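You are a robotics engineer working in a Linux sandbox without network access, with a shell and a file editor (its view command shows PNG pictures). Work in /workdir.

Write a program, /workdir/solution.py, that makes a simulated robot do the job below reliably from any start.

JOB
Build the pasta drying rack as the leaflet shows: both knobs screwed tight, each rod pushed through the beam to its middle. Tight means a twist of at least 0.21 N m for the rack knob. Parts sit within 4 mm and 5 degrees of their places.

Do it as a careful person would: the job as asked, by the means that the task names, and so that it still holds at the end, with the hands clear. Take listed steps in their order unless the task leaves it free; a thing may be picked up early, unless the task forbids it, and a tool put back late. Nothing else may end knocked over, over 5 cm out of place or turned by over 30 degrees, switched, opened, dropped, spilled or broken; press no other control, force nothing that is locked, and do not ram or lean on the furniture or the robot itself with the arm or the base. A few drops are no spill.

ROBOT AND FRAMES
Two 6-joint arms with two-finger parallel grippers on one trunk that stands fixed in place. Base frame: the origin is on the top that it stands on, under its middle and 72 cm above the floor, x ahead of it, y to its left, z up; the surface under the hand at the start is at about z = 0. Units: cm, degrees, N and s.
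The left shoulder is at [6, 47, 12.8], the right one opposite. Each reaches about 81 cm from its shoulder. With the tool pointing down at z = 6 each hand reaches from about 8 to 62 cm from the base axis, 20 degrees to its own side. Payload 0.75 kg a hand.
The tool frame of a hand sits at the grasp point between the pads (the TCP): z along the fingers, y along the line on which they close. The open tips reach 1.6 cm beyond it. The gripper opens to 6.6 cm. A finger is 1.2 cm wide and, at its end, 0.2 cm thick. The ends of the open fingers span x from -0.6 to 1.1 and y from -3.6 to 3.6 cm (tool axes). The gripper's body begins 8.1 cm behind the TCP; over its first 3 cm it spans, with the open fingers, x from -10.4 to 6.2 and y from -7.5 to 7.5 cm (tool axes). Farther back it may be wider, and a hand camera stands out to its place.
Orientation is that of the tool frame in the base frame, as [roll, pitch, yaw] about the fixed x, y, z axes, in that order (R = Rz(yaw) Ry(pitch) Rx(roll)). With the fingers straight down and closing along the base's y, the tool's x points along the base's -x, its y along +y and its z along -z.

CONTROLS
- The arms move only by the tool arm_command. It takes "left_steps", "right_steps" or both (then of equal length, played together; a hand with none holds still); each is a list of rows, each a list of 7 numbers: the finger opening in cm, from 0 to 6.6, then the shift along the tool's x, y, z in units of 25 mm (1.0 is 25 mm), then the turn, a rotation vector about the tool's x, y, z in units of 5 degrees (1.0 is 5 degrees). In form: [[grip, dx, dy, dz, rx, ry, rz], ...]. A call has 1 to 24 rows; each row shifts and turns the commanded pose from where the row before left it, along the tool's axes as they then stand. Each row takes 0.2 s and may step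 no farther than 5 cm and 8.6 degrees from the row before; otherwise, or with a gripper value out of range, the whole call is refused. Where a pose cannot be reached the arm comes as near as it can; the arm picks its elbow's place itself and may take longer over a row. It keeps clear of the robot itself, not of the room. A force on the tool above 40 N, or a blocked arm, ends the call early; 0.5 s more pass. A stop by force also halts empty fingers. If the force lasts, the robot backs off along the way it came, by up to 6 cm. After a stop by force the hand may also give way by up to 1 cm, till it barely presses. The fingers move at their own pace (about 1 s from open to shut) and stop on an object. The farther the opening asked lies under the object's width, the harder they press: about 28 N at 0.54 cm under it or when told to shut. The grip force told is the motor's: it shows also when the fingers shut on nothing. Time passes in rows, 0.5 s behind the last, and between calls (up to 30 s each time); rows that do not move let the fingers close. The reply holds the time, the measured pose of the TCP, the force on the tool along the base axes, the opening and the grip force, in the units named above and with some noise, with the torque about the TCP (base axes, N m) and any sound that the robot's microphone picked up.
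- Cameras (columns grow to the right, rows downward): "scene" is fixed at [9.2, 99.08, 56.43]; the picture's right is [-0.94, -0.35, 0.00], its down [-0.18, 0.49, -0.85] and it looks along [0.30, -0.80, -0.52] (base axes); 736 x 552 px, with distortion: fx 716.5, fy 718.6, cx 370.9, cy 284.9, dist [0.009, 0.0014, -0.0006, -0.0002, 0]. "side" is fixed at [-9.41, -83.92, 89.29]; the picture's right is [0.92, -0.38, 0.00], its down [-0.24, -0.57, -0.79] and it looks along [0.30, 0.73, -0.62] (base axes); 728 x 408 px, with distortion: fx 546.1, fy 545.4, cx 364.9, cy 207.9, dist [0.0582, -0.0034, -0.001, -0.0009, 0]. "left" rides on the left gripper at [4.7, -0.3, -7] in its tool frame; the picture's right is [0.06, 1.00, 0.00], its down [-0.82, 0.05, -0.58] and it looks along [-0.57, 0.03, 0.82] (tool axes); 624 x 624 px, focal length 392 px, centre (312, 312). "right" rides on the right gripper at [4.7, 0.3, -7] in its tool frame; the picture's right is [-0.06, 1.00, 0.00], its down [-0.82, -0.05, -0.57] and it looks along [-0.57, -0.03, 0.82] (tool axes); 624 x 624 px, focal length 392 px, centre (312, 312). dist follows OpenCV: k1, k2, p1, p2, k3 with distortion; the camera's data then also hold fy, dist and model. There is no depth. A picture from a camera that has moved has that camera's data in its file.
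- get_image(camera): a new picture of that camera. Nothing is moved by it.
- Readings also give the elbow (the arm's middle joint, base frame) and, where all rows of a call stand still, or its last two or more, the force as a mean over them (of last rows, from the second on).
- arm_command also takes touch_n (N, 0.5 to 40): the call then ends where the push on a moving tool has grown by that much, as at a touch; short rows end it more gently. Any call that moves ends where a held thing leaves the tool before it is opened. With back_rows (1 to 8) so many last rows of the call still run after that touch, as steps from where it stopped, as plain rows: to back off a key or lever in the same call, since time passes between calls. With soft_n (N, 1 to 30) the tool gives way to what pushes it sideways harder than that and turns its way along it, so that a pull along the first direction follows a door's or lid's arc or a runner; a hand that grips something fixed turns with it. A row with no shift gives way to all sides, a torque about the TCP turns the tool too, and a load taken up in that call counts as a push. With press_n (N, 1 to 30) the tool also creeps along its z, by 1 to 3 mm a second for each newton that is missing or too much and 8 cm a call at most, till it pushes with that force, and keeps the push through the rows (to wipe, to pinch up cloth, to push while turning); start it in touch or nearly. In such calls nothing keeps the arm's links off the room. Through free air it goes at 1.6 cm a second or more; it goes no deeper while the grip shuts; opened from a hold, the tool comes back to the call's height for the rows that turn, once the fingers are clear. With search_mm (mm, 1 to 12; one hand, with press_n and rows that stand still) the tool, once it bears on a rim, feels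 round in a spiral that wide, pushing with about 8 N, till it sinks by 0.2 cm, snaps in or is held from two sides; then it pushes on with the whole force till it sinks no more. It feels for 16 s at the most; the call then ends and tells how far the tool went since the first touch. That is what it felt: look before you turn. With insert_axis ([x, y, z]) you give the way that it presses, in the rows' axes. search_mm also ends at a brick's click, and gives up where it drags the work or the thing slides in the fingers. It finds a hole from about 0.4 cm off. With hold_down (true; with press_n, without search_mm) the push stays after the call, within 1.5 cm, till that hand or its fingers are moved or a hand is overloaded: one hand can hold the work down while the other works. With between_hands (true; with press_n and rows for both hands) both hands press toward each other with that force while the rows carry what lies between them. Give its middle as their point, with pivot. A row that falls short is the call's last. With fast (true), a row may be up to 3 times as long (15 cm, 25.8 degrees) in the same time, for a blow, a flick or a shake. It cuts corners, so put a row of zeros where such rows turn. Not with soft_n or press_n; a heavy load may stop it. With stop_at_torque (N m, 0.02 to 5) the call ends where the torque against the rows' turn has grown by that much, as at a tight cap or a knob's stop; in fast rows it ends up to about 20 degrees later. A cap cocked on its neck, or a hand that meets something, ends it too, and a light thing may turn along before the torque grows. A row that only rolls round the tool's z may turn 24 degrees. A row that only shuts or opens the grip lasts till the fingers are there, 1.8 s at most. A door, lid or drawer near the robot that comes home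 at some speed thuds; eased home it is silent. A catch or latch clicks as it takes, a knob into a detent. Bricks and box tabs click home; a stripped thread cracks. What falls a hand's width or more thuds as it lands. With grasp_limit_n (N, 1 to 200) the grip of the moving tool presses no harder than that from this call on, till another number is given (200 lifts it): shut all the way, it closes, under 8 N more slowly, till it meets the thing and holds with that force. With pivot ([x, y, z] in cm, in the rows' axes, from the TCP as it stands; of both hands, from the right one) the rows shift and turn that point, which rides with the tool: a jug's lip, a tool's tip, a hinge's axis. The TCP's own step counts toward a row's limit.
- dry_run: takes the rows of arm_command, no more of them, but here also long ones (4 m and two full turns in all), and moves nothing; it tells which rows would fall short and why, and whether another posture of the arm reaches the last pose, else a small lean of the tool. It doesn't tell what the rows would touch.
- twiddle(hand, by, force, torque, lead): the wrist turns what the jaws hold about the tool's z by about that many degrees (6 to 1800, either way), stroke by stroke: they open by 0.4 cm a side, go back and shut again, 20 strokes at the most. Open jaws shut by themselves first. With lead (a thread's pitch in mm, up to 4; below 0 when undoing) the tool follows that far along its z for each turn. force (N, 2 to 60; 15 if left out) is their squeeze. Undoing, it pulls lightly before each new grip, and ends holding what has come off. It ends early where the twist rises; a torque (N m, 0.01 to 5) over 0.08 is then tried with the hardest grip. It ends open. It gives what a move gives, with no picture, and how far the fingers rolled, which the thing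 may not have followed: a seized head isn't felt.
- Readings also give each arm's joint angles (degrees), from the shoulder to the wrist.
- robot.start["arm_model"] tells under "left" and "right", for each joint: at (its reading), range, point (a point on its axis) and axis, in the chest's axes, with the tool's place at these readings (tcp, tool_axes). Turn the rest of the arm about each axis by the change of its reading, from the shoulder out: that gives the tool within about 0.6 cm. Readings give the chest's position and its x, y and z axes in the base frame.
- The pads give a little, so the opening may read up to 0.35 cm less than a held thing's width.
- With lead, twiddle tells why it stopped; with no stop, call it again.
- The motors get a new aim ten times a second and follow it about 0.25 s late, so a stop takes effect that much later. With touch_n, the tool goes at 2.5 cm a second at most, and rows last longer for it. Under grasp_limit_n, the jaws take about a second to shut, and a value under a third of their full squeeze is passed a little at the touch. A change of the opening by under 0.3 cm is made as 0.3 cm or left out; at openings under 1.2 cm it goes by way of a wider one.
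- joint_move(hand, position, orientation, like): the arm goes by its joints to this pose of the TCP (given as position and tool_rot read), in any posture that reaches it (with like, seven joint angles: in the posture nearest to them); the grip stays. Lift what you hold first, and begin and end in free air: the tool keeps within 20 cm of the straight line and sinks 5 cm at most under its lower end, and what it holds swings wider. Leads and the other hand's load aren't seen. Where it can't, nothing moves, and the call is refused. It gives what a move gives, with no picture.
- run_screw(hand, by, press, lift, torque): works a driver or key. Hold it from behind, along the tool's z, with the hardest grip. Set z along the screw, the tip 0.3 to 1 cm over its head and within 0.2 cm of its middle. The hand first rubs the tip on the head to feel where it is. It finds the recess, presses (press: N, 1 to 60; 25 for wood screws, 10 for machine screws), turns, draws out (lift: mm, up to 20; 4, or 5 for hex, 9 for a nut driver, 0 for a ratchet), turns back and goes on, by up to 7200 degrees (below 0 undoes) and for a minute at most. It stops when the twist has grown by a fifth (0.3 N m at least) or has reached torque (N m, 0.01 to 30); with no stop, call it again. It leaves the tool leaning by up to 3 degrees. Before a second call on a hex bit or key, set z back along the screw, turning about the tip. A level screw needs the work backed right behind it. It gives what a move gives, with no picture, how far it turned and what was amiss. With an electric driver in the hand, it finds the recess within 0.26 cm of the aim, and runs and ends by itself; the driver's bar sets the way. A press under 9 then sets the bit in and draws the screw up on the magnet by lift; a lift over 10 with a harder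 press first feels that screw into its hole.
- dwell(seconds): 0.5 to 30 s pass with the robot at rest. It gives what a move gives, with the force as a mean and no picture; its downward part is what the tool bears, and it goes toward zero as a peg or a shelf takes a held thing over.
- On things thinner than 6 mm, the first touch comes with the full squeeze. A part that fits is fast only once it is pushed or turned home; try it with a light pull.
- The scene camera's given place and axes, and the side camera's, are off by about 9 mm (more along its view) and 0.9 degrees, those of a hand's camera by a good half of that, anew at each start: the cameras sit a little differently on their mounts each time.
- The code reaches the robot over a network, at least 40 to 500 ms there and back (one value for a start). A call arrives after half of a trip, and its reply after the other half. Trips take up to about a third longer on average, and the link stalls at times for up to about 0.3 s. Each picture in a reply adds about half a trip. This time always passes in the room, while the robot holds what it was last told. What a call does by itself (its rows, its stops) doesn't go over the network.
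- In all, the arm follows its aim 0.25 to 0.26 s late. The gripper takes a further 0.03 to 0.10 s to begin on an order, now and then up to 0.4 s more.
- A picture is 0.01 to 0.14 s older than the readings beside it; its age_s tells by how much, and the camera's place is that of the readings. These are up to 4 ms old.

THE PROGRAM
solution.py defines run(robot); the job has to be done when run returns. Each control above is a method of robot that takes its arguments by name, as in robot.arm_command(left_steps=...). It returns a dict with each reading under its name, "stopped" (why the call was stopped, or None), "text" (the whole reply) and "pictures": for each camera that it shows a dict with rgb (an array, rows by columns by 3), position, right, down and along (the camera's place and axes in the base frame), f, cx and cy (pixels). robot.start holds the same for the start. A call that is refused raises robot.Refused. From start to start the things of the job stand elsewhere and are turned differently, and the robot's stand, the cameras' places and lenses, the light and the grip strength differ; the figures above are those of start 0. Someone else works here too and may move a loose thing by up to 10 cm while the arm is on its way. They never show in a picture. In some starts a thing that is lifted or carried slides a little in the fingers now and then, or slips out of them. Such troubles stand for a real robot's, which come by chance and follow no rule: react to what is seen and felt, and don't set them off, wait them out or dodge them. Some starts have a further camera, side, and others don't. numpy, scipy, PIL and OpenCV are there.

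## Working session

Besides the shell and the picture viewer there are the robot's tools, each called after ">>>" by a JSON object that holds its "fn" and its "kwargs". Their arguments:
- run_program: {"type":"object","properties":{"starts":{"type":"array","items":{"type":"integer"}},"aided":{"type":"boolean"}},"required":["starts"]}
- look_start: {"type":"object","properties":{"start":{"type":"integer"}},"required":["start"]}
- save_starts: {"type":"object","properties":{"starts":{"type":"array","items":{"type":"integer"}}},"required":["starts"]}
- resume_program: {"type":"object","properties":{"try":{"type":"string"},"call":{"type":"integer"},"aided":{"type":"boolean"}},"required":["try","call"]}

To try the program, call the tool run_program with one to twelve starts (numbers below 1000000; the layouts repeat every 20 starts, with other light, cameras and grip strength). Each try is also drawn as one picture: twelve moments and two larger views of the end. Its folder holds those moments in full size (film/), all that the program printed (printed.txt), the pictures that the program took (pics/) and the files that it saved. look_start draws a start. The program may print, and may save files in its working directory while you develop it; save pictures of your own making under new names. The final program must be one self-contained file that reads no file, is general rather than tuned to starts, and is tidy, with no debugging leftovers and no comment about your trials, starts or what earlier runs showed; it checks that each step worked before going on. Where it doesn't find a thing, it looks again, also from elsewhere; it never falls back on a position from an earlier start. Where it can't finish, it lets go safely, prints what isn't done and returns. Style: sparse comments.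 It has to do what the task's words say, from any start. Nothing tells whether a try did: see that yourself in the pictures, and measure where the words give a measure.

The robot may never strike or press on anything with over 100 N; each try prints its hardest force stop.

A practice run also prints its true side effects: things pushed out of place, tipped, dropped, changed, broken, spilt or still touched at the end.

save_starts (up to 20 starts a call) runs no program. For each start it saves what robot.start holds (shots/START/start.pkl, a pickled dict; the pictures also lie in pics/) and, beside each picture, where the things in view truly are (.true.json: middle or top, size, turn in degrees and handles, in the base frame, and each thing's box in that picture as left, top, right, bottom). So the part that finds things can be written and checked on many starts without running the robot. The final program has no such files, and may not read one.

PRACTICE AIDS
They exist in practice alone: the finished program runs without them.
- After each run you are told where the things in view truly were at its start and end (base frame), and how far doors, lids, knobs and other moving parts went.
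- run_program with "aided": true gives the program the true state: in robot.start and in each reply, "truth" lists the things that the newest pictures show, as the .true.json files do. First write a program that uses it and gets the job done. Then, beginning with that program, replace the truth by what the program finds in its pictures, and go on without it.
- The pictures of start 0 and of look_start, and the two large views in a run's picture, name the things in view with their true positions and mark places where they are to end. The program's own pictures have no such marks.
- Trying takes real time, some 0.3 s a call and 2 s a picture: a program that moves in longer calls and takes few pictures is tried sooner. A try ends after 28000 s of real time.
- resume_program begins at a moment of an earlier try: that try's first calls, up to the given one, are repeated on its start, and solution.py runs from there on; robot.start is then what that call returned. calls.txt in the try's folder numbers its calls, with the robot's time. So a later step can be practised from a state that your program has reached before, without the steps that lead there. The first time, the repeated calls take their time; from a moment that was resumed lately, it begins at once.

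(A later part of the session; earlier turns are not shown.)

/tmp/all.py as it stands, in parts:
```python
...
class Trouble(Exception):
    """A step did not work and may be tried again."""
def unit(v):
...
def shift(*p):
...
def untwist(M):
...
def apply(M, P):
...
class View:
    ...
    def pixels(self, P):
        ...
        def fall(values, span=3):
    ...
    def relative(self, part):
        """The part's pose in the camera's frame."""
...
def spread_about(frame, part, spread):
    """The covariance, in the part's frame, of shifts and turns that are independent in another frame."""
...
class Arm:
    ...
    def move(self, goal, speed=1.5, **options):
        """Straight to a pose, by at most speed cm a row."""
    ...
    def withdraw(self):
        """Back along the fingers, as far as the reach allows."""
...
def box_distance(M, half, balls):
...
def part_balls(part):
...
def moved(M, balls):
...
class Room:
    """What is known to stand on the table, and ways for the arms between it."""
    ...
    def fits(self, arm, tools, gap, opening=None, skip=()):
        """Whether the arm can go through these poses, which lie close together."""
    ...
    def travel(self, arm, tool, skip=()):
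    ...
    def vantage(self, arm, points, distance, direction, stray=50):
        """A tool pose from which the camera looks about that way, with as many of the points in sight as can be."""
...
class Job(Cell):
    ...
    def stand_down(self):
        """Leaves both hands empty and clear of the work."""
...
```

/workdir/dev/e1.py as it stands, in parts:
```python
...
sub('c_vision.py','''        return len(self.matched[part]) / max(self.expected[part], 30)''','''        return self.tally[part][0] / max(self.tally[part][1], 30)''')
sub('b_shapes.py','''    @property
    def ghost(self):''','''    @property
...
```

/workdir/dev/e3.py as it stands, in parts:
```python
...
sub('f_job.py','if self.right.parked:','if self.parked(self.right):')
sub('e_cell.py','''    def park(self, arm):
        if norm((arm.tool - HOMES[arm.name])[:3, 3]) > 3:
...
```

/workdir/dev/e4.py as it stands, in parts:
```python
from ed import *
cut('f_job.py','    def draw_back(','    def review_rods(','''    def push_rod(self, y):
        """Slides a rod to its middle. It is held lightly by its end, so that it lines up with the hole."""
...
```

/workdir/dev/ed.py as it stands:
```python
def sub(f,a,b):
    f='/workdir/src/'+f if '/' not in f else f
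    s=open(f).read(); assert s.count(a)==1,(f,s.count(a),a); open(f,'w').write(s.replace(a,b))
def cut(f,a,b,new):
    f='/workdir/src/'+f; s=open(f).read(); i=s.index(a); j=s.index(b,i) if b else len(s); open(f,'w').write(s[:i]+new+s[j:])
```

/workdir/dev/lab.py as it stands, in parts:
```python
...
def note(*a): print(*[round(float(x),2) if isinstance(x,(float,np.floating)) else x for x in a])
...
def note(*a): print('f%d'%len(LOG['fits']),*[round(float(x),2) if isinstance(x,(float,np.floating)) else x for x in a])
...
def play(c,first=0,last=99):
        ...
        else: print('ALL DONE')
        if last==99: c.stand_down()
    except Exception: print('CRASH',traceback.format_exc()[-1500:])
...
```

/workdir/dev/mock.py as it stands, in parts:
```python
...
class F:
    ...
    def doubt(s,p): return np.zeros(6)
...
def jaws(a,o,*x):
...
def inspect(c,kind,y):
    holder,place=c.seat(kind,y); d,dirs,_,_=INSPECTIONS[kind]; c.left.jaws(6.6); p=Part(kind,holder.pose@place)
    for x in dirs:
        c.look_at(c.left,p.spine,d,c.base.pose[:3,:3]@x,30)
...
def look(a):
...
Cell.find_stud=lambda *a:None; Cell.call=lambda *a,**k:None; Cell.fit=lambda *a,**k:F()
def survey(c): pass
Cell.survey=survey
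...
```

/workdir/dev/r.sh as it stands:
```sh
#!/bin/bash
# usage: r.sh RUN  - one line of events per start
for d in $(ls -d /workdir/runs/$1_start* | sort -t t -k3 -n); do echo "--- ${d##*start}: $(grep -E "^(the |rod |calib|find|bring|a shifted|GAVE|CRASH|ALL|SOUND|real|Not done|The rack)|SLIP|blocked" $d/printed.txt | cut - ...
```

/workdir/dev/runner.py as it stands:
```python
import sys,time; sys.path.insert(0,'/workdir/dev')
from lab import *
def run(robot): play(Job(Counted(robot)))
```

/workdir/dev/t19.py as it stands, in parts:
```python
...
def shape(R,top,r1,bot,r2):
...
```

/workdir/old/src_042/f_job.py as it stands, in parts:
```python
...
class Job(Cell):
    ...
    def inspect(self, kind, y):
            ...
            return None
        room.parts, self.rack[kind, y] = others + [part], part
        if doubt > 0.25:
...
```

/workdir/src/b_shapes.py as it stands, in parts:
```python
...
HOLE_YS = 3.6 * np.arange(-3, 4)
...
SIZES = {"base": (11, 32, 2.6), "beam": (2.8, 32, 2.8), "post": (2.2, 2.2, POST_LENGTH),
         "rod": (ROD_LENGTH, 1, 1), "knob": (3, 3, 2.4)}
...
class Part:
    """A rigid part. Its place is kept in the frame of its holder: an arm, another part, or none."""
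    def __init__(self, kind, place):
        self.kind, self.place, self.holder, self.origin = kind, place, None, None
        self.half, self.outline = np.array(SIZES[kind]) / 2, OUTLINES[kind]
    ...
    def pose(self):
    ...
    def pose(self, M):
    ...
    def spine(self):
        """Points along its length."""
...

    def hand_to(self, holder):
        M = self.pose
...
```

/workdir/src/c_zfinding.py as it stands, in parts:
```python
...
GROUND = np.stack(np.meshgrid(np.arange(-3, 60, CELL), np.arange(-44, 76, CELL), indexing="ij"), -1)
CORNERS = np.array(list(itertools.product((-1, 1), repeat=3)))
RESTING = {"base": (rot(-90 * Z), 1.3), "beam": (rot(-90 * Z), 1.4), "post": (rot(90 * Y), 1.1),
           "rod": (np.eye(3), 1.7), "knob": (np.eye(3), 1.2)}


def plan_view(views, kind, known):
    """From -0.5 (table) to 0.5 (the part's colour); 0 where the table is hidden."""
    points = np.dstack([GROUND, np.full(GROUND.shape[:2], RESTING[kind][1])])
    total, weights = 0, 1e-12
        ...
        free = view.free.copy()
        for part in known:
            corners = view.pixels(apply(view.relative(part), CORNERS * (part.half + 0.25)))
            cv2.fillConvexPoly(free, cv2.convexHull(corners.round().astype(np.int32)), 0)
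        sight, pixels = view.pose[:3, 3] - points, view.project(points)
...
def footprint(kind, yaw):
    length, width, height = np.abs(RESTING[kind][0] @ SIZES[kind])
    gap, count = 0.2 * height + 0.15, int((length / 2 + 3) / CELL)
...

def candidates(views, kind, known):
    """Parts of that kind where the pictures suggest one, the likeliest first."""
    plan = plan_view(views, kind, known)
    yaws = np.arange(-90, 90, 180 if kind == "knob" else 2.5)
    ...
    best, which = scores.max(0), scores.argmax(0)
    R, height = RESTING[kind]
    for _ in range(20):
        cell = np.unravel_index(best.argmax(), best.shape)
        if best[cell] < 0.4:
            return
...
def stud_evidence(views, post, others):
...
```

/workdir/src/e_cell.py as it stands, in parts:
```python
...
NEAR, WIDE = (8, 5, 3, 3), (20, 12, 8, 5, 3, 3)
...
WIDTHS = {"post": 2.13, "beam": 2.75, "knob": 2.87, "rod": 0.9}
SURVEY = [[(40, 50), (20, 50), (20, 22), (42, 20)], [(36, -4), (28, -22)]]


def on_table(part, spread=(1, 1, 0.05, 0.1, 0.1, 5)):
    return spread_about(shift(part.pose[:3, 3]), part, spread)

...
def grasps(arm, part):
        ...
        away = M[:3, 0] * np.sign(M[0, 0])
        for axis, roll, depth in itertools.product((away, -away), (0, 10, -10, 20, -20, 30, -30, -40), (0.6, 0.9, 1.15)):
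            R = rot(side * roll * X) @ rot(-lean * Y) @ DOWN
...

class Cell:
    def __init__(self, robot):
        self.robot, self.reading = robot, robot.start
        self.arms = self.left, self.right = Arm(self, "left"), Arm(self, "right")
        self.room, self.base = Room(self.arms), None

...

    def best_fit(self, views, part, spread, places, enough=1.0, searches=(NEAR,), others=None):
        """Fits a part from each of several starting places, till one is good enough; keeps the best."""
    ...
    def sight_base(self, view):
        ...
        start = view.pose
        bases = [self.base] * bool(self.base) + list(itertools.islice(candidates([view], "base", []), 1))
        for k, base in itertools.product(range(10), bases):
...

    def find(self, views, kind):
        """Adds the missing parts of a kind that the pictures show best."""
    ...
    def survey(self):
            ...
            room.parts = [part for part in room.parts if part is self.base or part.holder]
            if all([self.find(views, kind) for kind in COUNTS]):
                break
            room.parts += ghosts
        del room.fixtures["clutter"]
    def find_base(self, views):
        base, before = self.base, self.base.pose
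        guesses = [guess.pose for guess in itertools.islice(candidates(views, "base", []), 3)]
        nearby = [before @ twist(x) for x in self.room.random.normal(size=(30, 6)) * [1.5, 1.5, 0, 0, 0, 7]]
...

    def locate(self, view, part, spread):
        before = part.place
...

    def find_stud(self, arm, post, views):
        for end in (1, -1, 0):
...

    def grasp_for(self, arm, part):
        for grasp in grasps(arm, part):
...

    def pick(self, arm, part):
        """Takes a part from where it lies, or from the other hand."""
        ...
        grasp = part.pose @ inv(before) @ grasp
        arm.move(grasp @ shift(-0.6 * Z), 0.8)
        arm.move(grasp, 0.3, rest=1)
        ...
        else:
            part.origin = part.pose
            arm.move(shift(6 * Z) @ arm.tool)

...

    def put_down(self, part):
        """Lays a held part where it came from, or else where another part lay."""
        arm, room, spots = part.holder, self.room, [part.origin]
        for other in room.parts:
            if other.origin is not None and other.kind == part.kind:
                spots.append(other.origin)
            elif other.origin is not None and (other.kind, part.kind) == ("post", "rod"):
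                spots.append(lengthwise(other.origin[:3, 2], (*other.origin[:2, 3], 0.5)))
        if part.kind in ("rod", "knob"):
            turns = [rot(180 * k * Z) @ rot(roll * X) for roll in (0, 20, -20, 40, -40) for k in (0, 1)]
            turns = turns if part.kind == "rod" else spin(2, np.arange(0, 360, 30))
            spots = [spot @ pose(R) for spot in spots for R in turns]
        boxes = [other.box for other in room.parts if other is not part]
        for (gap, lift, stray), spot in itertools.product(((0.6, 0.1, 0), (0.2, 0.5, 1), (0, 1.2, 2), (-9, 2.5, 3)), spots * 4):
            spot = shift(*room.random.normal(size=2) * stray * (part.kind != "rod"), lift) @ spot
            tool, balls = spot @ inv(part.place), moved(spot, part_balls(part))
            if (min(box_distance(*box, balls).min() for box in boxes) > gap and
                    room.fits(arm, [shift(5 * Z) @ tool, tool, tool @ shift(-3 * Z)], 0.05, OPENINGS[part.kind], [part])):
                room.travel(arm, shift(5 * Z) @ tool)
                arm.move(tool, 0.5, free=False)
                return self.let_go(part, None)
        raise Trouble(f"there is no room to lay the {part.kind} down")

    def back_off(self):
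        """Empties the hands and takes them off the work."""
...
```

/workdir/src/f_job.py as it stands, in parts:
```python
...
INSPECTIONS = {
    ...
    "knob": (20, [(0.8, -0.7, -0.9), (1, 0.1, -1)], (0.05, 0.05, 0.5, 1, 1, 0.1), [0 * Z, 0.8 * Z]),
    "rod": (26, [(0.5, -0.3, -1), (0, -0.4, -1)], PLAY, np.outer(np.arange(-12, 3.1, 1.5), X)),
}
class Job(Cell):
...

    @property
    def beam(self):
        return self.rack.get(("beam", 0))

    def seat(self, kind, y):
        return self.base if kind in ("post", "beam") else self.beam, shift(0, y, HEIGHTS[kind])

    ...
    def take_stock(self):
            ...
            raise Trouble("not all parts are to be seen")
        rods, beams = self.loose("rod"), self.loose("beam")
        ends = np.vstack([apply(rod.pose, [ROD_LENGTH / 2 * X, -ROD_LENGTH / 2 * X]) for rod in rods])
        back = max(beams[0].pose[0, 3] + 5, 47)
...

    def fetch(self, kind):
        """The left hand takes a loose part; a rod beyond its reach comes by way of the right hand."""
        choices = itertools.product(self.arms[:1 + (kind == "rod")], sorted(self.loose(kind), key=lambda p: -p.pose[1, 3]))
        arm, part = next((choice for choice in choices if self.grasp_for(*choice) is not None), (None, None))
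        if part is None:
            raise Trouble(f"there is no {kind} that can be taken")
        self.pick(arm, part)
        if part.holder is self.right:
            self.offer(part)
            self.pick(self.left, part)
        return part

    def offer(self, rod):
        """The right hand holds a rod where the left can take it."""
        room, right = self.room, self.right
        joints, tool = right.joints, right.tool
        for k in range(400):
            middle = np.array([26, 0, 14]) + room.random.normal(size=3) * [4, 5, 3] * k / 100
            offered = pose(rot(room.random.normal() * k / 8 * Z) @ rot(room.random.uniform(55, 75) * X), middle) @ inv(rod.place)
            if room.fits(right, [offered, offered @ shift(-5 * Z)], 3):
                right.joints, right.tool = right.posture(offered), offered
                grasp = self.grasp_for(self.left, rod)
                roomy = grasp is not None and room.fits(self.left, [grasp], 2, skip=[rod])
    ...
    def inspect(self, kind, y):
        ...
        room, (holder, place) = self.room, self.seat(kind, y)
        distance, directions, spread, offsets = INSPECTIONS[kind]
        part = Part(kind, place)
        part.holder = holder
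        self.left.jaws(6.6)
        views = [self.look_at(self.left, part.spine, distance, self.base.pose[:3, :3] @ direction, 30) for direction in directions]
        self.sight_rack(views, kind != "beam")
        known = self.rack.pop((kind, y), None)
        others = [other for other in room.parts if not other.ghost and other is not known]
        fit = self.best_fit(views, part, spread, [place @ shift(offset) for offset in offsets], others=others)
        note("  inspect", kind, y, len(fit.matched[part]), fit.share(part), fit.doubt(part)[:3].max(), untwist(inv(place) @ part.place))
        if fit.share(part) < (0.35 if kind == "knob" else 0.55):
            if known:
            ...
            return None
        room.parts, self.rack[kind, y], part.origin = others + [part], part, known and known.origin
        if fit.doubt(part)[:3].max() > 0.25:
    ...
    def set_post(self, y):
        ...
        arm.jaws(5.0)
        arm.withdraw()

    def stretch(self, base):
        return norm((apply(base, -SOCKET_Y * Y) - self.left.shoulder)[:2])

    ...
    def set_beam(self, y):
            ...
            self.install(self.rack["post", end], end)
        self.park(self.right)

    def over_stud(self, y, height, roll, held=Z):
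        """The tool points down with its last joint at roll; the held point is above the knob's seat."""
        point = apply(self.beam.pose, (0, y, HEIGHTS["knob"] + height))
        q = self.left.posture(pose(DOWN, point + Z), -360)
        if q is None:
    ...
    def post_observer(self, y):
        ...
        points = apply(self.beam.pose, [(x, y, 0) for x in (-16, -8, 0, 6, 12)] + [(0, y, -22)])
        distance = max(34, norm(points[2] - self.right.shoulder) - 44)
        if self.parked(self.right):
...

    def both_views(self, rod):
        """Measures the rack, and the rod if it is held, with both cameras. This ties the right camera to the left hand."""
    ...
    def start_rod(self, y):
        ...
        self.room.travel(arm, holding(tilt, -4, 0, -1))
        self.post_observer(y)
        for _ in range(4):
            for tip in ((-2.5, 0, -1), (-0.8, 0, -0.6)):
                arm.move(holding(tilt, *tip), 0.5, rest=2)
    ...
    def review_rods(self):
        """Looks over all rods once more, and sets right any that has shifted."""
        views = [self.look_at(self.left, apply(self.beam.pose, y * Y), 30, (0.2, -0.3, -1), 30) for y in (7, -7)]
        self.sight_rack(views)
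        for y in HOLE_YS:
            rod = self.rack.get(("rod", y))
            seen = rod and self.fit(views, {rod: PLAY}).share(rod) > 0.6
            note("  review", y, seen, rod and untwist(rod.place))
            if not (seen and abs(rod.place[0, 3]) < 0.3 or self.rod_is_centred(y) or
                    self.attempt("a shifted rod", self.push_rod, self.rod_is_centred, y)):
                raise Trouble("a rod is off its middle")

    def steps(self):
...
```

View /workdir/pics/a.png

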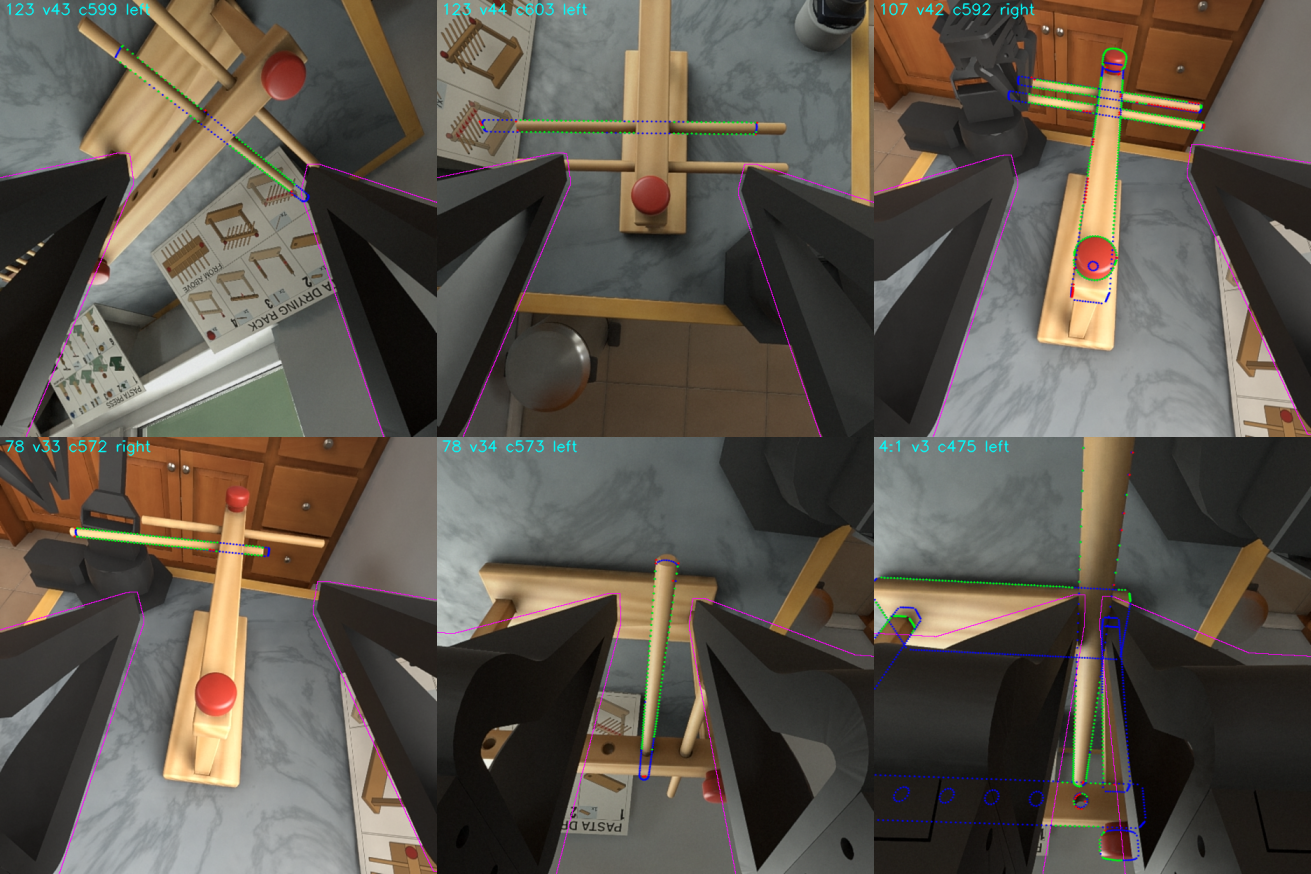

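```bash
cd /workdir/dev; cp -r ../src ../old/src_044; cat > e5.py <<'EOF'
from ed import *
# ---- finding
sub('c_zfinding.py','''RESTING = {"base": (rot(-90 * Z), 1.3), "beam": (rot(-90 * Z), 1.4), "post": (rot(90 * Y), 1.1),
           "rod": (np.eye(3), 1.7), "knob": (np.eye(3), 1.2)}
''','''RESTING = {"base": rot(-90 * Z), "beam": rot(-90 * Z), "post": rot(90 * Y), "rod": np.eye(3), "knob": np.eye(3)}
# The height at which each kind is laid out, then those at which it may lie after a fall.
LEVELS = {"base": (1.3,), "beam": (1.4, 2.7, 4), "post": (1.1, 2.4, 3.7), "rod": (1.7, 0.5, 3), "knob": (1.2, 2.4, 3.8)}
''')
sub('c_zfinding.py','def plan_view(views, kind, known):','def plan_view(views, kind, known, height):')
sub('c_zfinding.py','np.full(GROUND.shape[:2], RESTING[kind][1])','np.full(GROUND.shape[:2], height)')
sub('c_zfinding.py','''        for part in known:
            corners = view.pixels(apply(view.relative(part), CORNERS * (part.half + 0.25)))
''','''        for part in known:
            corners = np.clip(view.pixels(apply(view.relative(part), CORNERS * (part.half + 0.25))), -2e4, 2e4)
''')
sub('c_zfinding.py','np.abs(RESTING[kind][0] @ SIZES[kind])','np.abs(RESTING[kind] @ SIZES[kind])')
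sub('c_zfinding.py','def candidates(views, kind, known):','def candidates(views, kind, known, height, least=0.4, most=20):')
sub('c_zfinding.py','plan = plan_view(views, kind, known)','plan = plan_view(views, kind, known, height)')
sub('c_zfinding.py','''    R, height = RESTING[kind]
    for _ in range(20):''','''    R = RESTING[kind]
    for _ in range(most):''')
sub('c_zfinding.py','best[cell] < 0.4','best[cell] < least')
sub('b_shapes.py','self.kind, self.place, self.holder, self.origin = kind, place, None, None','self.kind, self.place, self.holder = kind, place, None')
sub('b_shapes.py','''    def hand_to(self''','''    @property
    def astray(self):
        """Not lying at the height at which its kind is laid out."""
        return np.abs(self.spine[:, 2] - LEVELS[self.kind][0]).max() > 0.35

    def hand_to(self''')
# ---- cell
sub('e_cell.py','list(itertools.islice(candidates([view], "base", []), 1))','list(candidates([view], "base", [], 1.3, most=1))')
sub('e_cell.py','itertools.islice(candidates(views, "base", []), 3)','candidates(views, "base", [], 1.3, most=3)')
sub('e_cell.py','''def on_table(part, spread=(1, 1, 0.05, 0.1, 0.1, 5)):
''','''LYING, FALLEN = (1, 1, 0.05, 0.1, 0.1, 5), (1, 1, 1, 5, 5, 5)


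def on_table(part, spread=LYING):
    if spread is FALLEN and part.kind != "knob":
        return spread_about(lengthwise(part.spine[-1] - part.spine[0], part.pose[:3, 3]), part, (1, 1, 1, 2, 5, 5))
''')
sub('e_cell.py','''(28, -22)]]


LYING''','''(28, -22)]]
LYING''')
sub('e_cell.py','(0, 10, -10, 20, -20, 30, -30, -40), (0.6, 0.9, 1.15)):','(0, 10, -10, 20, -20, 30, -30, -40), (0.6, 0.9, 1.15, 1.35)):')
sub('e_cell.py','''class Cell:
''','''def makeshift_grasps(arm, part):
    """Tool poses that serve only for moving a long part to a better place."""
    axis, depths = unit(part.spine[-1] - part.spine[0]), (0.7, 1.1, 1.35) if part.kind == "rod" else (0.8, 1.4)
    rolls = (0, 20, -20, 35, -35) if part.kind == "rod" else (0,)
    for along, side, lean, roll, depth in itertools.product((0, 3, -3, 6, -6, 9, -9), (1, -1), (0, 20, -20), rolls, depths):
        yield lengthwise(side * axis, part.pose[:3, 3]) @ pose(rot(roll * X) @ rot(lean * Y) @ DOWN, along * X) @ shift(-depth * Z)


class Cell:
''')
sub('e_cell.py','self.room, self.base = Room(self.arms), None','self.room, self.base, self.spots = Room(self.arms), None, {}')
sub('e_cell.py','''    def best_fit(''','''    def align(self, views, spreads, **options):
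        """A fit after which the pictures keep the camera places that it found."""
        fit = self.fit(views, spreads, **options)
        for view in views:
            view.tool = view.pose @ inv(view.arm.mount)
        return fit

    def best_fit(''')
cut('e_cell.py','    def find(self','    def survey(','''    def find(self, views, kind, fallen):
        """Adds the missing parts of a kind that the pictures show best."""
        missing, found = COUNTS[kind] - sum(part.kind == kind for part in self.room.parts), []
        levels = LEVELS[kind][:bool(missing) * (3 if fallen else 1)]
        for part in (part for level in levels for part in candidates(views, kind, self.room.parts, level, *(0.25, 5) * fallen)):
            fit = self.best_fit(views, part, on_table(part, FALLEN if fallen else LYING), [part.place], 0.85, (NEAR, WIDE)[:1 + fallen])
            if fallen: note("  try", kind, fit.share(part), fit.doubt(part)[:3], part.spine[[0, -1]].ravel())
            if fit.share(part) > 0.68 - 0.08 * fallen and part.spine[:, 2].min() > part.half.min() - 0.4 and not part.ghost:
                found.append((fit.share(part), part))
            if not fallen and sum(share > 0.85 for share, _ in found) > missing:
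                break
        for share, part in sorted(found, key=lambda entry: -entry[0]):
            if missing and all(norm(part.spine[1:-1] - other.spine[1:-1], axis=1).max() > 0.9 for other in self.loose(kind)):
                if kind == "post" and stud_evidence(views, part, self.room.parts) < 0:
                    part.pose = part.pose @ pose(rot(180 * X))
                self.room.parts.append(part)
                missing -= 1
                note("  found", kind, share, part.pose[:3, 3])

''')
sub('e_cell.py','all(norm(part.spine[1:-1] - other.spine[1:-1], axis=1).max() > 0.9 for other in self.loose(kind))','not any(box_distance(*other.box, np.c_[part.spine, [0.2] * 5])[1:-1].max() < 0 for other in self.room.parts)')
sub('e_cell.py','''            if all([self.find(views, kind) for kind in COUNTS]):
                break
''','''            for fallen, kind in itertools.product((False, True)[:1 + bool(self.spots)], COUNTS):
                self.find(views, kind, fallen)
            if not self.missing():
                break
''')
cut('e_cell.py','    def locate(','    def find_stud(','''    def locate(self, views, part, spread, least=0.55):
        before = part.place
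        fit = self.best_fit(views, part, on_table(part, spread), [before], 0.75, (NEAR, WIDE))
        note("  locate", part.kind, fit.share(part), len(fit.matched[part]), untwist(inv(before) @ part.place), fit.doubt(part)[:3].max())
        if fit.share(part) < least:
            part.place = before
        return fit.share(part) >= least

''')
cut('e_cell.py','    def grasp_for(','        arm.move(grasp @ shift(-0.6','''    def grasp_for(self, arm, part, choices=grasps):
        for grasp in choices(arm, part):
            way = [grasp @ shift(-back * Z) for back in (5, 3, 1.5, 0)]
            if self.room.fits(arm, way + [shift(6 * Z) @ grasp], 0.1, OPENINGS[part.kind], [part]):
                return grasp
        return None

    def approach(self, arm, part, choices):
        """Brings the open hand near a part, measuring it on the way; gives the grasp."""
        spread = (0.6, 0.6, 0.6, 2, 2, 2) if part.holder else LYING
        arm.jaws(6.6)
        views = [self.look_at(arm, part.spine, 28, -Z)]
        seen = self.locate(views, part, spread)
        if seen and part.kind == "post":
            self.find_stud(arm, part, views)
        for _ in range(3 * seen):
            grasp, before = self.grasp_for(arm, part, choices), part.pose
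            if grasp is None:
                raise Trouble(f"there is no room to take the {part.kind}")
            views.append(self.look_from(arm, grasp @ shift(-5 * Z), OPENINGS[part.kind]))
            if len(views) > 2 and part.kind != "post" or part.astray and not part.holder:
                least = 0.55 * self.locate(views, part, FALLEN)
            else:
                least = 0.7
            if self.locate(views[-1:], part, np.minimum(spread, (0.2, 0.2, 0.2, 0.5, 0.5, 0.5)), least):
                return part.pose @ inv(before) @ grasp
        raise Trouble(f"the {part.kind} is not where it was")

    def pick(self, arm, part, choices=grasps):
        """Takes a part from where it lies, or from the other hand."""
        giver, grasp = part.holder, self.approach(arm, part, choices)
''')
cut('e_cell.py','        for _ in range(3 * seen):','    def pick(','''        for least in (0.75, 0.5) * seen:
            grasp, before = self.grasp_for(arm, part, choices), part.pose
            if grasp is None:
                raise Trouble(f"there is no room to take the {part.kind}")
            views.append(self.look_from(arm, grasp @ shift(-5 * Z), OPENINGS[part.kind]))
            if self.locate(views[-1:], part, np.minimum(spread, (0.2, 0.2, 0.2, 0.5, 0.5, 0.5)), least):
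                return part.pose @ inv(before) @ grasp
            self.locate(views, part, FALLEN, 0.7)
        raise Trouble(f"the {part.kind} is not where it was")

''')
sub('e_cell.py','''            part.origin = part.pose
''','')
cut('e_cell.py','    def put_down(','    def back_off(','''    def put_down(self, part):
        """Lays a held part on one of the spots where the parts were first found."""
        arm, room, spots = part.holder, self.room, self.spots[part.kind]
        if part.kind == "rod":
            spots = spots + [lengthwise(spot[:3, 2], (*spot[:2, 3], 0.5)) for spot in self.spots["post"]]
        yaws = {"post": [0], "knob": range(0, 360, 30)}.get(part.kind, (0, 180))
        rolls = (0, 20, -20, 40, -40) if part.kind == "rod" else [0]
        spots = [spot @ pose(rot(yaw * Z) @ rot(roll * X)) for roll in rolls for spot in spots for yaw in yaws]
        boxes = [other.box for other in room.parts if other is not part]
        for gap, lift, stray in ((0.6, 0.1, 0), (0.6, 0.5, 0), (0.3, 0.5, 1.5), (0.3, 1.2, 3), (-9, 2.5, 3)):
            for spot in spots * (1 + 20 * bool(stray) // len(spots)):
                spot = shift(*room.random.normal(size=2) * stray, lift) @ spot
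                tool, balls = spot @ inv(part.place), moved(spot, part_balls(part))
                if (min(box_distance(*box, balls).min() for box in boxes) > gap and
                        room.fits(arm, [shift(5 * Z) @ tool, tool, tool @ shift(-3 * Z)], 0.05, OPENINGS[part.kind], [part])):
                    room.travel(arm, shift(5 * Z) @ tool)
                    arm.move(tool, 0.5, free=False)
                    self.let_go(part, None)
                    part.pose = shift(-lift * Z) @ spot
                    return
        raise Trouble(f"there is no room to lay the {part.kind} down")

''')
# ---- job
sub('f_job.py','''        rods, beams = self.loose("rod"), self.loose("beam")
''','''        self.spots = {kind: [part.pose for part in self.loose(kind)] for kind in COUNTS}
        rods, beams = self.loose("rod"), self.loose("beam")
''')
cut('f_job.py','    def fetch(','    def offer(','''    def fetch(self, kind):
        """The left hand takes a loose part; a rod beyond its reach comes by way of the right hand."""
        arms = self.arms[:1 + (kind == "rod")]
        self.park(self.right)
        for _ in range(3):
            parts = sorted((part for part in self.loose(kind) if not part.ghost), key=lambda part: (not part.astray, -part.pose[1, 3]))
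            options = ((arm, part, choices) for part in parts for choices in (grasps, makeshift_grasps)[:1 + (kind != "knob")] for arm in arms)
            arm, part, choices = next((option for option in options if self.grasp_for(*option) is not None), [None] * 3)
            if part is None:
                break
            self.pick(arm, part, choices)
            if choices is grasps:
                if arm is self.right:
                    self.offer(part)
                    self.pick(self.left, part)
                return part
            self.in_hand(part, arm.look())
            self.put_down(part)
            self.park(arm)
        raise Trouble(f"there is no {kind} that can be taken")

''')
sub('f_job.py','''            options = ((arm, part, choices) for part in parts for choices in (grasps, makeshift_grasps)[:1 + (kind != "knob")] for arm in arms)
''','''            options = [(arm, part, grasps) for part in parts for arm in arms]
            options += [(arm, part, makeshift_grasps) for part in parts for arm in arms if kind != "knob"]
''')
sub('f_job.py','''        distance, directions, spread, offsets = INSPECTIONS[kind]
        part = Part(kind, place)
        part.holder = holder
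        self.left.jaws(6.6)
        views = [self.look_at(self.left, part.spine, distance, self.base.pose[:3, :3] @ direction, 30) for direction in directions]
        self.sight_rack(views, kind != "beam")
''','''        distance, directions, spread, offsets = INSPECTIONS[kind]
        part = Part(kind, place)
        part.holder = holder
        if kind == "rod":
            self.post_observer(y)
            views = [self.right.look()]
        else:
            self.left.jaws(6.6)
            views = [self.look_at(self.left, part.spine, distance, self.base.pose[:3, :3] @ way, 30) for way in directions]
        self.sight_rack(views, kind != "beam")
''')
sub('f_job.py','''"rod": (26, [(0.5, -0.3, -1), (0, -0.4, -1)], PLAY''','''"rod": (34, [(0, 1, -0.8)], PLAY''')
sub('f_job.py','room.parts, self.rack[kind, y], part.origin = others + [part], part, known and known.origin','room.parts, self.rack[kind, y] = others + [part], part')
cut('f_job.py','        distance = max(34','    def both_views(','''        least, (direction,) = INSPECTIONS["rod"][:2]
        distance = max(least, norm(points[2] - self.right.shoulder) - 44)
        self.right.jaws(6.6)
        self.room.travel(self.right, self.room.vantage(self.right, points, distance, self.base.pose[:3, :3] @ direction, 30))
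        self.call("dwell", seconds=0.5)

''')
sub('f_job.py','''        self.post_observer(y)
        self.call("dwell", seconds=0.5)
''','''        self.post_observer(y)
''')
sub('f_job.py','''        arm.withdraw()
        self.park(self.right)

    def review''','''        arm.withdraw()

    def review''')
sub('f_job.py','''        views = [self.look_at(self.left, apply(self.beam.pose, y * Y), 30, (0.2, -0.3, -1), 30) for y in (7, -7)]
        self.sight_rack(views)
''','''        self.park(self.right)
        self.left.jaws(6.6)
        views = [self.look_at(self.left, apply(self.beam.pose, [(-12, y, 0), (12, y, 0)]), 30, (0, -0.3, -1), 30) for y in (6, -6)]
        self.sight_rack(views)
        self.align(views, {self.beam: FIXED, **dict.fromkeys(views, np.multiply(MISTAKE, 0.3))})
''')
sub('f_job.py','''            if not (seen and abs(rod.place[0, 3]) < 0.3 or self.rod_is_centred(y) or
                    self.attempt("a shifted rod", self.push_rod, self.rod_is_centred, y)):
                raise Trouble("a rod is off its middle")
''','''            if not (seen and abs(rod.place[0, 3]) < 0.25):
                doubtful.append(y)
        for y in doubtful:
            self.park(self.left)
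            if not (self.rod_is_centred(y) or self.attempt("a shifted rod", self.push_rod, self.rod_is_centred, y)):
                raise Trouble("a rod is off its middle")
''')
sub('f_job.py','''        for y in HOLE_YS:
            rod = self.rack.get''','''        doubtful = []
        for y in HOLE_YS:
            rod = self.rack.get''')
EOF
python3 e5.py; sed -i 's/^def survey(c): pass/def survey(c): pass\nCell.align=lambda *a,**k:F()/; s/^    for x in dirs:/    if kind=="rod": c.post_observer(y); dirs=[]\n    for x in dirs:/' mock.py;  (timeout 300 python3 mock.py 0 1 2 3 4 5 6 7 8 9 > /tmp/m1 2>&1 &  timeout 300 python3 mock.py 10 11 12 13 14 15 16 17 18 19 > /tmp/m2 2>&1; wait); cat /tmp/m1 /tmp/m2 | sed 's/(0, 0)/0/g; s/, 0)/)/g'; sed -n '/def find(self/,/def survey/p;/def approach/,/def in_hand/p' ../src/e_cell.py
```

```text
0 7s slack 1 [45.  3.] s[0. 5. 0.] 4.6 -90 (10)/4 (10)/26 0/4 0/16 0/5 0/16 0/4 0/16 0/4 0/15 H 0/3 0/13 H 0/3 0/12
1 9s slack 2 [52.  7.] (-10)/4 0/32 0/4 0/19 0/4 0/18 0/4 0/18 0/4 0/18 0/5 0/17 0/5 0/16
2 9s slack 0 [44.  3.] s[ 0. 16.  0.] 3.4 -90 (10)/4 0/31 0/5 0/18 0/5 0/17 H 0/4 0/17 H 0/4 0/16 H 0/4 0/14 H 0/3 0/13
3 10s slack 3 [46.  4.] s[ 0.  16.5  0. ] 1.5 -90 (-10)/7 (-10)/34 0/5 0/18 0/5 0/18 H 0/4 0/18 H 0/4 0/16 H 0/4 0/15 H 0/4 0/14
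4 9s slack 1 [46.  4.] s[ 0. 15.  0.] 2.1 -90 (-20)/7 (-10)/33 0/5 0/18 0/5 0/18 H 0/4 0/17 H 0/4 0/16 H 0/4 0/15 H 0/3 0/14
5 10s slack 1 [42.  4.] s[0. 7. 0.] 4.2 -90 (10)/5 0/29 0/4 0/17 0/5 0/17 0/5 0/16 H 0/4 0/15 H 0/3 0/13 H 0/3 0/12
6 8s slack 2 [44.  3.] s[0. 4. 0.] 3.5 -90 (10)/5 0/29 0/4 0/17 0/5 0/17 0/5 0/16 0/4 0/15 H 0/3 0/13 H 0/3 0/12
7 9s slack 1 [42.  3.] s[ 0. 12.  0.] 2.1 -90 0/5 0/21 0/3 0/16 0/4 0/16 0/4 0/14 H 0/3 0/14 H 0/3 0/13 H 0/3 0/12
8 8s slack 1 [45.  4.] s[0.  3.5 0. ] 2.0 -90 (10)/4 (10)/26 0/4 0/16 0/4 0/16 0/5 0/16 0/4 0/15 0/4 0/13 H 0/3 0/12
9 10s slack 3 [42.  3.] s[ 0.  10.5  0. ] 3.2 -90 (10)/4 (10)/26 0/4 0/16 0/4 0/16 H 0/4 0/16 H 0/3 0/15 H 0/3 0/13 H 0/2 0/12
10 12s slack 3 [40.  3.] s[ 0.  10.5  0. ] 2.1 -90 0/5 0/21 0/4 0/16 0/4 0/15 0/4 0/14 H 0/3 0/14 H 0/2 0/13 H 0/2 0/11
11 10s slack 3 [41.  3.] s[ 0. 13.  0.] 4.3 -90 (10)/4 (10)/23 0/4 0/16 0/4 0/16 0/4 0/15 H 0/3 0/14 H 0/3 0/13 H 0/2 0/12
12 11s slack 1 [41.  3.] s[0. 4. 0.] 2.3 -90 (10)/4 (10)/23 0/4 0/16 0/5 0/16 0/4 0/15 0/4 0/14 H 0/3 0/13 H 0/2 0/11
13 10s slack 0 [41.  4.] s[ 0.  12.5  0. ] 2.6 -90 (10)/5 (-20)/30 0/5 0/17 0/5 0/17 H 0/4 0/16 H 0/4 0/16 H 0/4 0/14 H 0/3 0/12
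14 8s slack 1 [47.  3.] s[0.  7.5 0. ] 1.7 -90 (10)/4 (-20)/31 0/4 0/17 0/4 0/17 0/5 0/16 0/5 0/16 H 0/4 0/14 H 0/3 0/13
15 9s slack 4 [42.  4.] s[0. 7. 0.] 6.9 -90 0/5 0/21 0/4 0/15 0/4 0/15 0/4 0/14 H 0/3 0/14 H 0/3 0/13 H 0/3 0/11
16 8s slack 3 [46.  3.] s[ 0. 15.  0.] 2.2 -90 (10)/4 0/29 0/5 0/17 0/5 0/17 H 0/4 0/16 H 0/4 0/16 H 0/3 0/14 H 0/3 0/12
17 9s slack 3 [44.  3.] s[ 0. 11.  0.] 3.6 -90 (10)/4 0/26 0/5 0/17 0/5 0/16 H 0/4 0/16 H 0/4 0/15 H 0/3 0/13 H 0/3 0/12
18 7s slack 0 [48.  3.] (10)/3 (-20)/30 0/4 0/17 0/4 0/17 0/4 0/17 0/4 0/16 0/5 0/14 0/4 0/13
19 11s slack 4 [40.  3.] s[ 0.  13.5  0. ] 4.7 -90 0/5 0/21 0/4 0/16 0/4 0/15 H 0/3 0/14 H 0/3 0/14 H 0/2 0/13 H 0/2 0/11
    def find(self, views, kind, fallen):
        """Adds the missing parts of a kind that the pictures show best."""
        missing, found = COUNTS[kind] - sum(part.kind == kind for part in self.room.parts), []
        levels = LEVELS[kind][:bool(missing) * (3 if fallen else 1)]
        for part in (part for level in levels for part in candidates(views, kind, self.room.parts, level, *(0.25, 5) * fallen)):
            fit = self.best_fit(views, part, on_table(part, FALLEN if fallen else LYING), [part.place], 0.85, (NEAR, WIDE)[:1 + fallen])
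            if fallen: note("  try", kind, fit.share(part), fit.doubt(part)[:3], part.spine[[0, -1]].ravel())
            if fit.share(part) > 0.68 - 0.08 * fallen and part.spine[:, 2].min() > part.half.min() - 0.4 and not part.ghost:
                found.append((fit.share(part), part))
            if not fallen and sum(share > 0.85 for share, _ in found) > missing:
                break
        for share, part in sorted(found, key=lambda entry: -entry[0]):
            if missing and not any(box_distance(*other.box, np.c_[part.spine, [0.2] * 5])[1:-1].max() < 0 for other in self.room.parts):
                if kind == "post" and stud_evidence(views, part, self.room.parts) < 0:
                    part.pose = part.pose @ pose(rot(180 * X))
                self.room.parts.append(part)
                missing -= 1
                note("  found", kind, share, part.pose[:3, 3])

    def survey(self):
    def approach(self, arm, part, choices):
        """Brings the open hand near a part, measuring it on the way; gives the grasp."""
        spread = (0.6, 0.6, 0.6, 2, 2, 2) if part.holder else LYING
        arm.jaws(6.6)
        views = [self.look_at(arm, part.spine, 28, -Z)]
        seen = self.locate(views, part, spread)
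        if seen and part.kind == "post":
            self.find_stud(arm, part, views)
        for least in (0.75, 0.5) * seen:
            grasp, before = self.grasp_for(arm, part, choices), part.pose
            if grasp is None:
                raise Trouble(f"there is no room to take the {part.kind}")
            views.append(self.look_from(arm, grasp @ shift(-5 * Z), OPENINGS[part.kind]))
            if self.locate(views[-1:], part, np.minimum(spread, (0.2, 0.2, 0.2, 0.5, 0.5, 0.5)), least):
                return part.pose @ inv(before) @ grasp
            self.locate(views, part, FALLEN, 0.7)
        raise Trouble(f"the {part.kind} is not where it was")

    def pick(self, arm, part, choices=grasps):
        """Takes a part from where it lies, or from the other hand."""
        giver, grasp = part.holder, self.approach(arm, part, choices)
        arm.move(grasp @ shift(-0.6 * Z), 0.8)
        arm.move(grasp, 0.3, rest=1)
        arm.settle(grasp, within=0.2, tries=2)
        note("  grasp off", untwist(inv(grasp) @ arm.tool), "t", self.reading["t"])
        if norm((arm.tool - grasp)[:3, 3]) < 0.45:
            arm.jaws(0)
        if abs(arm.width - WIDTHS[part.kind]) > 0.3:
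            raise Trouble(f"missed the {part.kind}")
        if giver:
            self.let_go(part, arm)
        part.hand_to(arm)
        part.place = squared(part)
        if giver:
            self.park(giver)
        else:
            arm.move(shift(6 * Z) @ arm.tool)

    def in_hand(self, part, view):
```

```bash
cd /workdir/dev; cat > e6.py <<'EOF'
from ed import *
sub('e_cell.py','''        for axis, roll, depth in itertools.product((away, -away), (0, 10, -10, 20, -20, 30, -30, -40), (0.6, 0.9, 1.15, 1.35)):''','''        depths = (0.6, 0.9, 1.15, 1.35)[:3 + part.astray * (not part.holder)]
        for axis, roll, depth in itertools.product((away, -away), (0, 10, -10, 20, -20, 30, -30, -40), depths):''')
sub('/workdir/dev/lab.py',"        if last==99: c.stand_down()","        if last==99: c.stand_down(); verdict(c)")
EOF
python3 e6.py; cat >> lab.py <<'EOF'
def verdict(c):
    T={}
    for cam in ('scene','left','right'):
        for t in c.robot.get_image(camera=cam).get('truth',[]): T[(t['name'],tuple(t['centre']))]=t
    T=list(T.values()); g=lambda n:sorted([t['centre'] for t in T if t['name']==n],key=lambda p:-p[1])
    try:
        P=np.array(g('rack post')); K=np.array(g('rack knob')); B=np.array(g('drilled beam')[0]); u=unit(K[0]-K[1]); n=np.cross(u,Z)
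        print('VERDICT post z',P[:,2],'beam z',B[2],'knob z',K[:,2],'rods',np.array([(np.array(r)-(B+K.sum(0))/3)@n for r in g('drying rod')]),'twists',np.array(list(c.twists.values())))
    except Exception as e: print('VERDICT ?',e)
EOF
sed -i 's/CRASH|ALL|/CRASH|VERD|/; s/cut -c1-110/cut -c1-170/' r.sh; python3 mock.py 5 | cut -c1-200; cp runner.py ../solution.py
```

```text
5 10s slack 1 [42.  4.] s[0. 7. 0.] 4.2 -90 (10, 0)/5 (0, 0)/29 (0, 0)/4 (0, 0)/17 (0, 0)/5 (0, 0)/17 H (0, 0)/4 (0, 0)/16 H (0, 0)/4 (0, 0)/15 H (0, 0)/3 (0, 0)/13 H (0, 0)/3 (0, 0)/12
```

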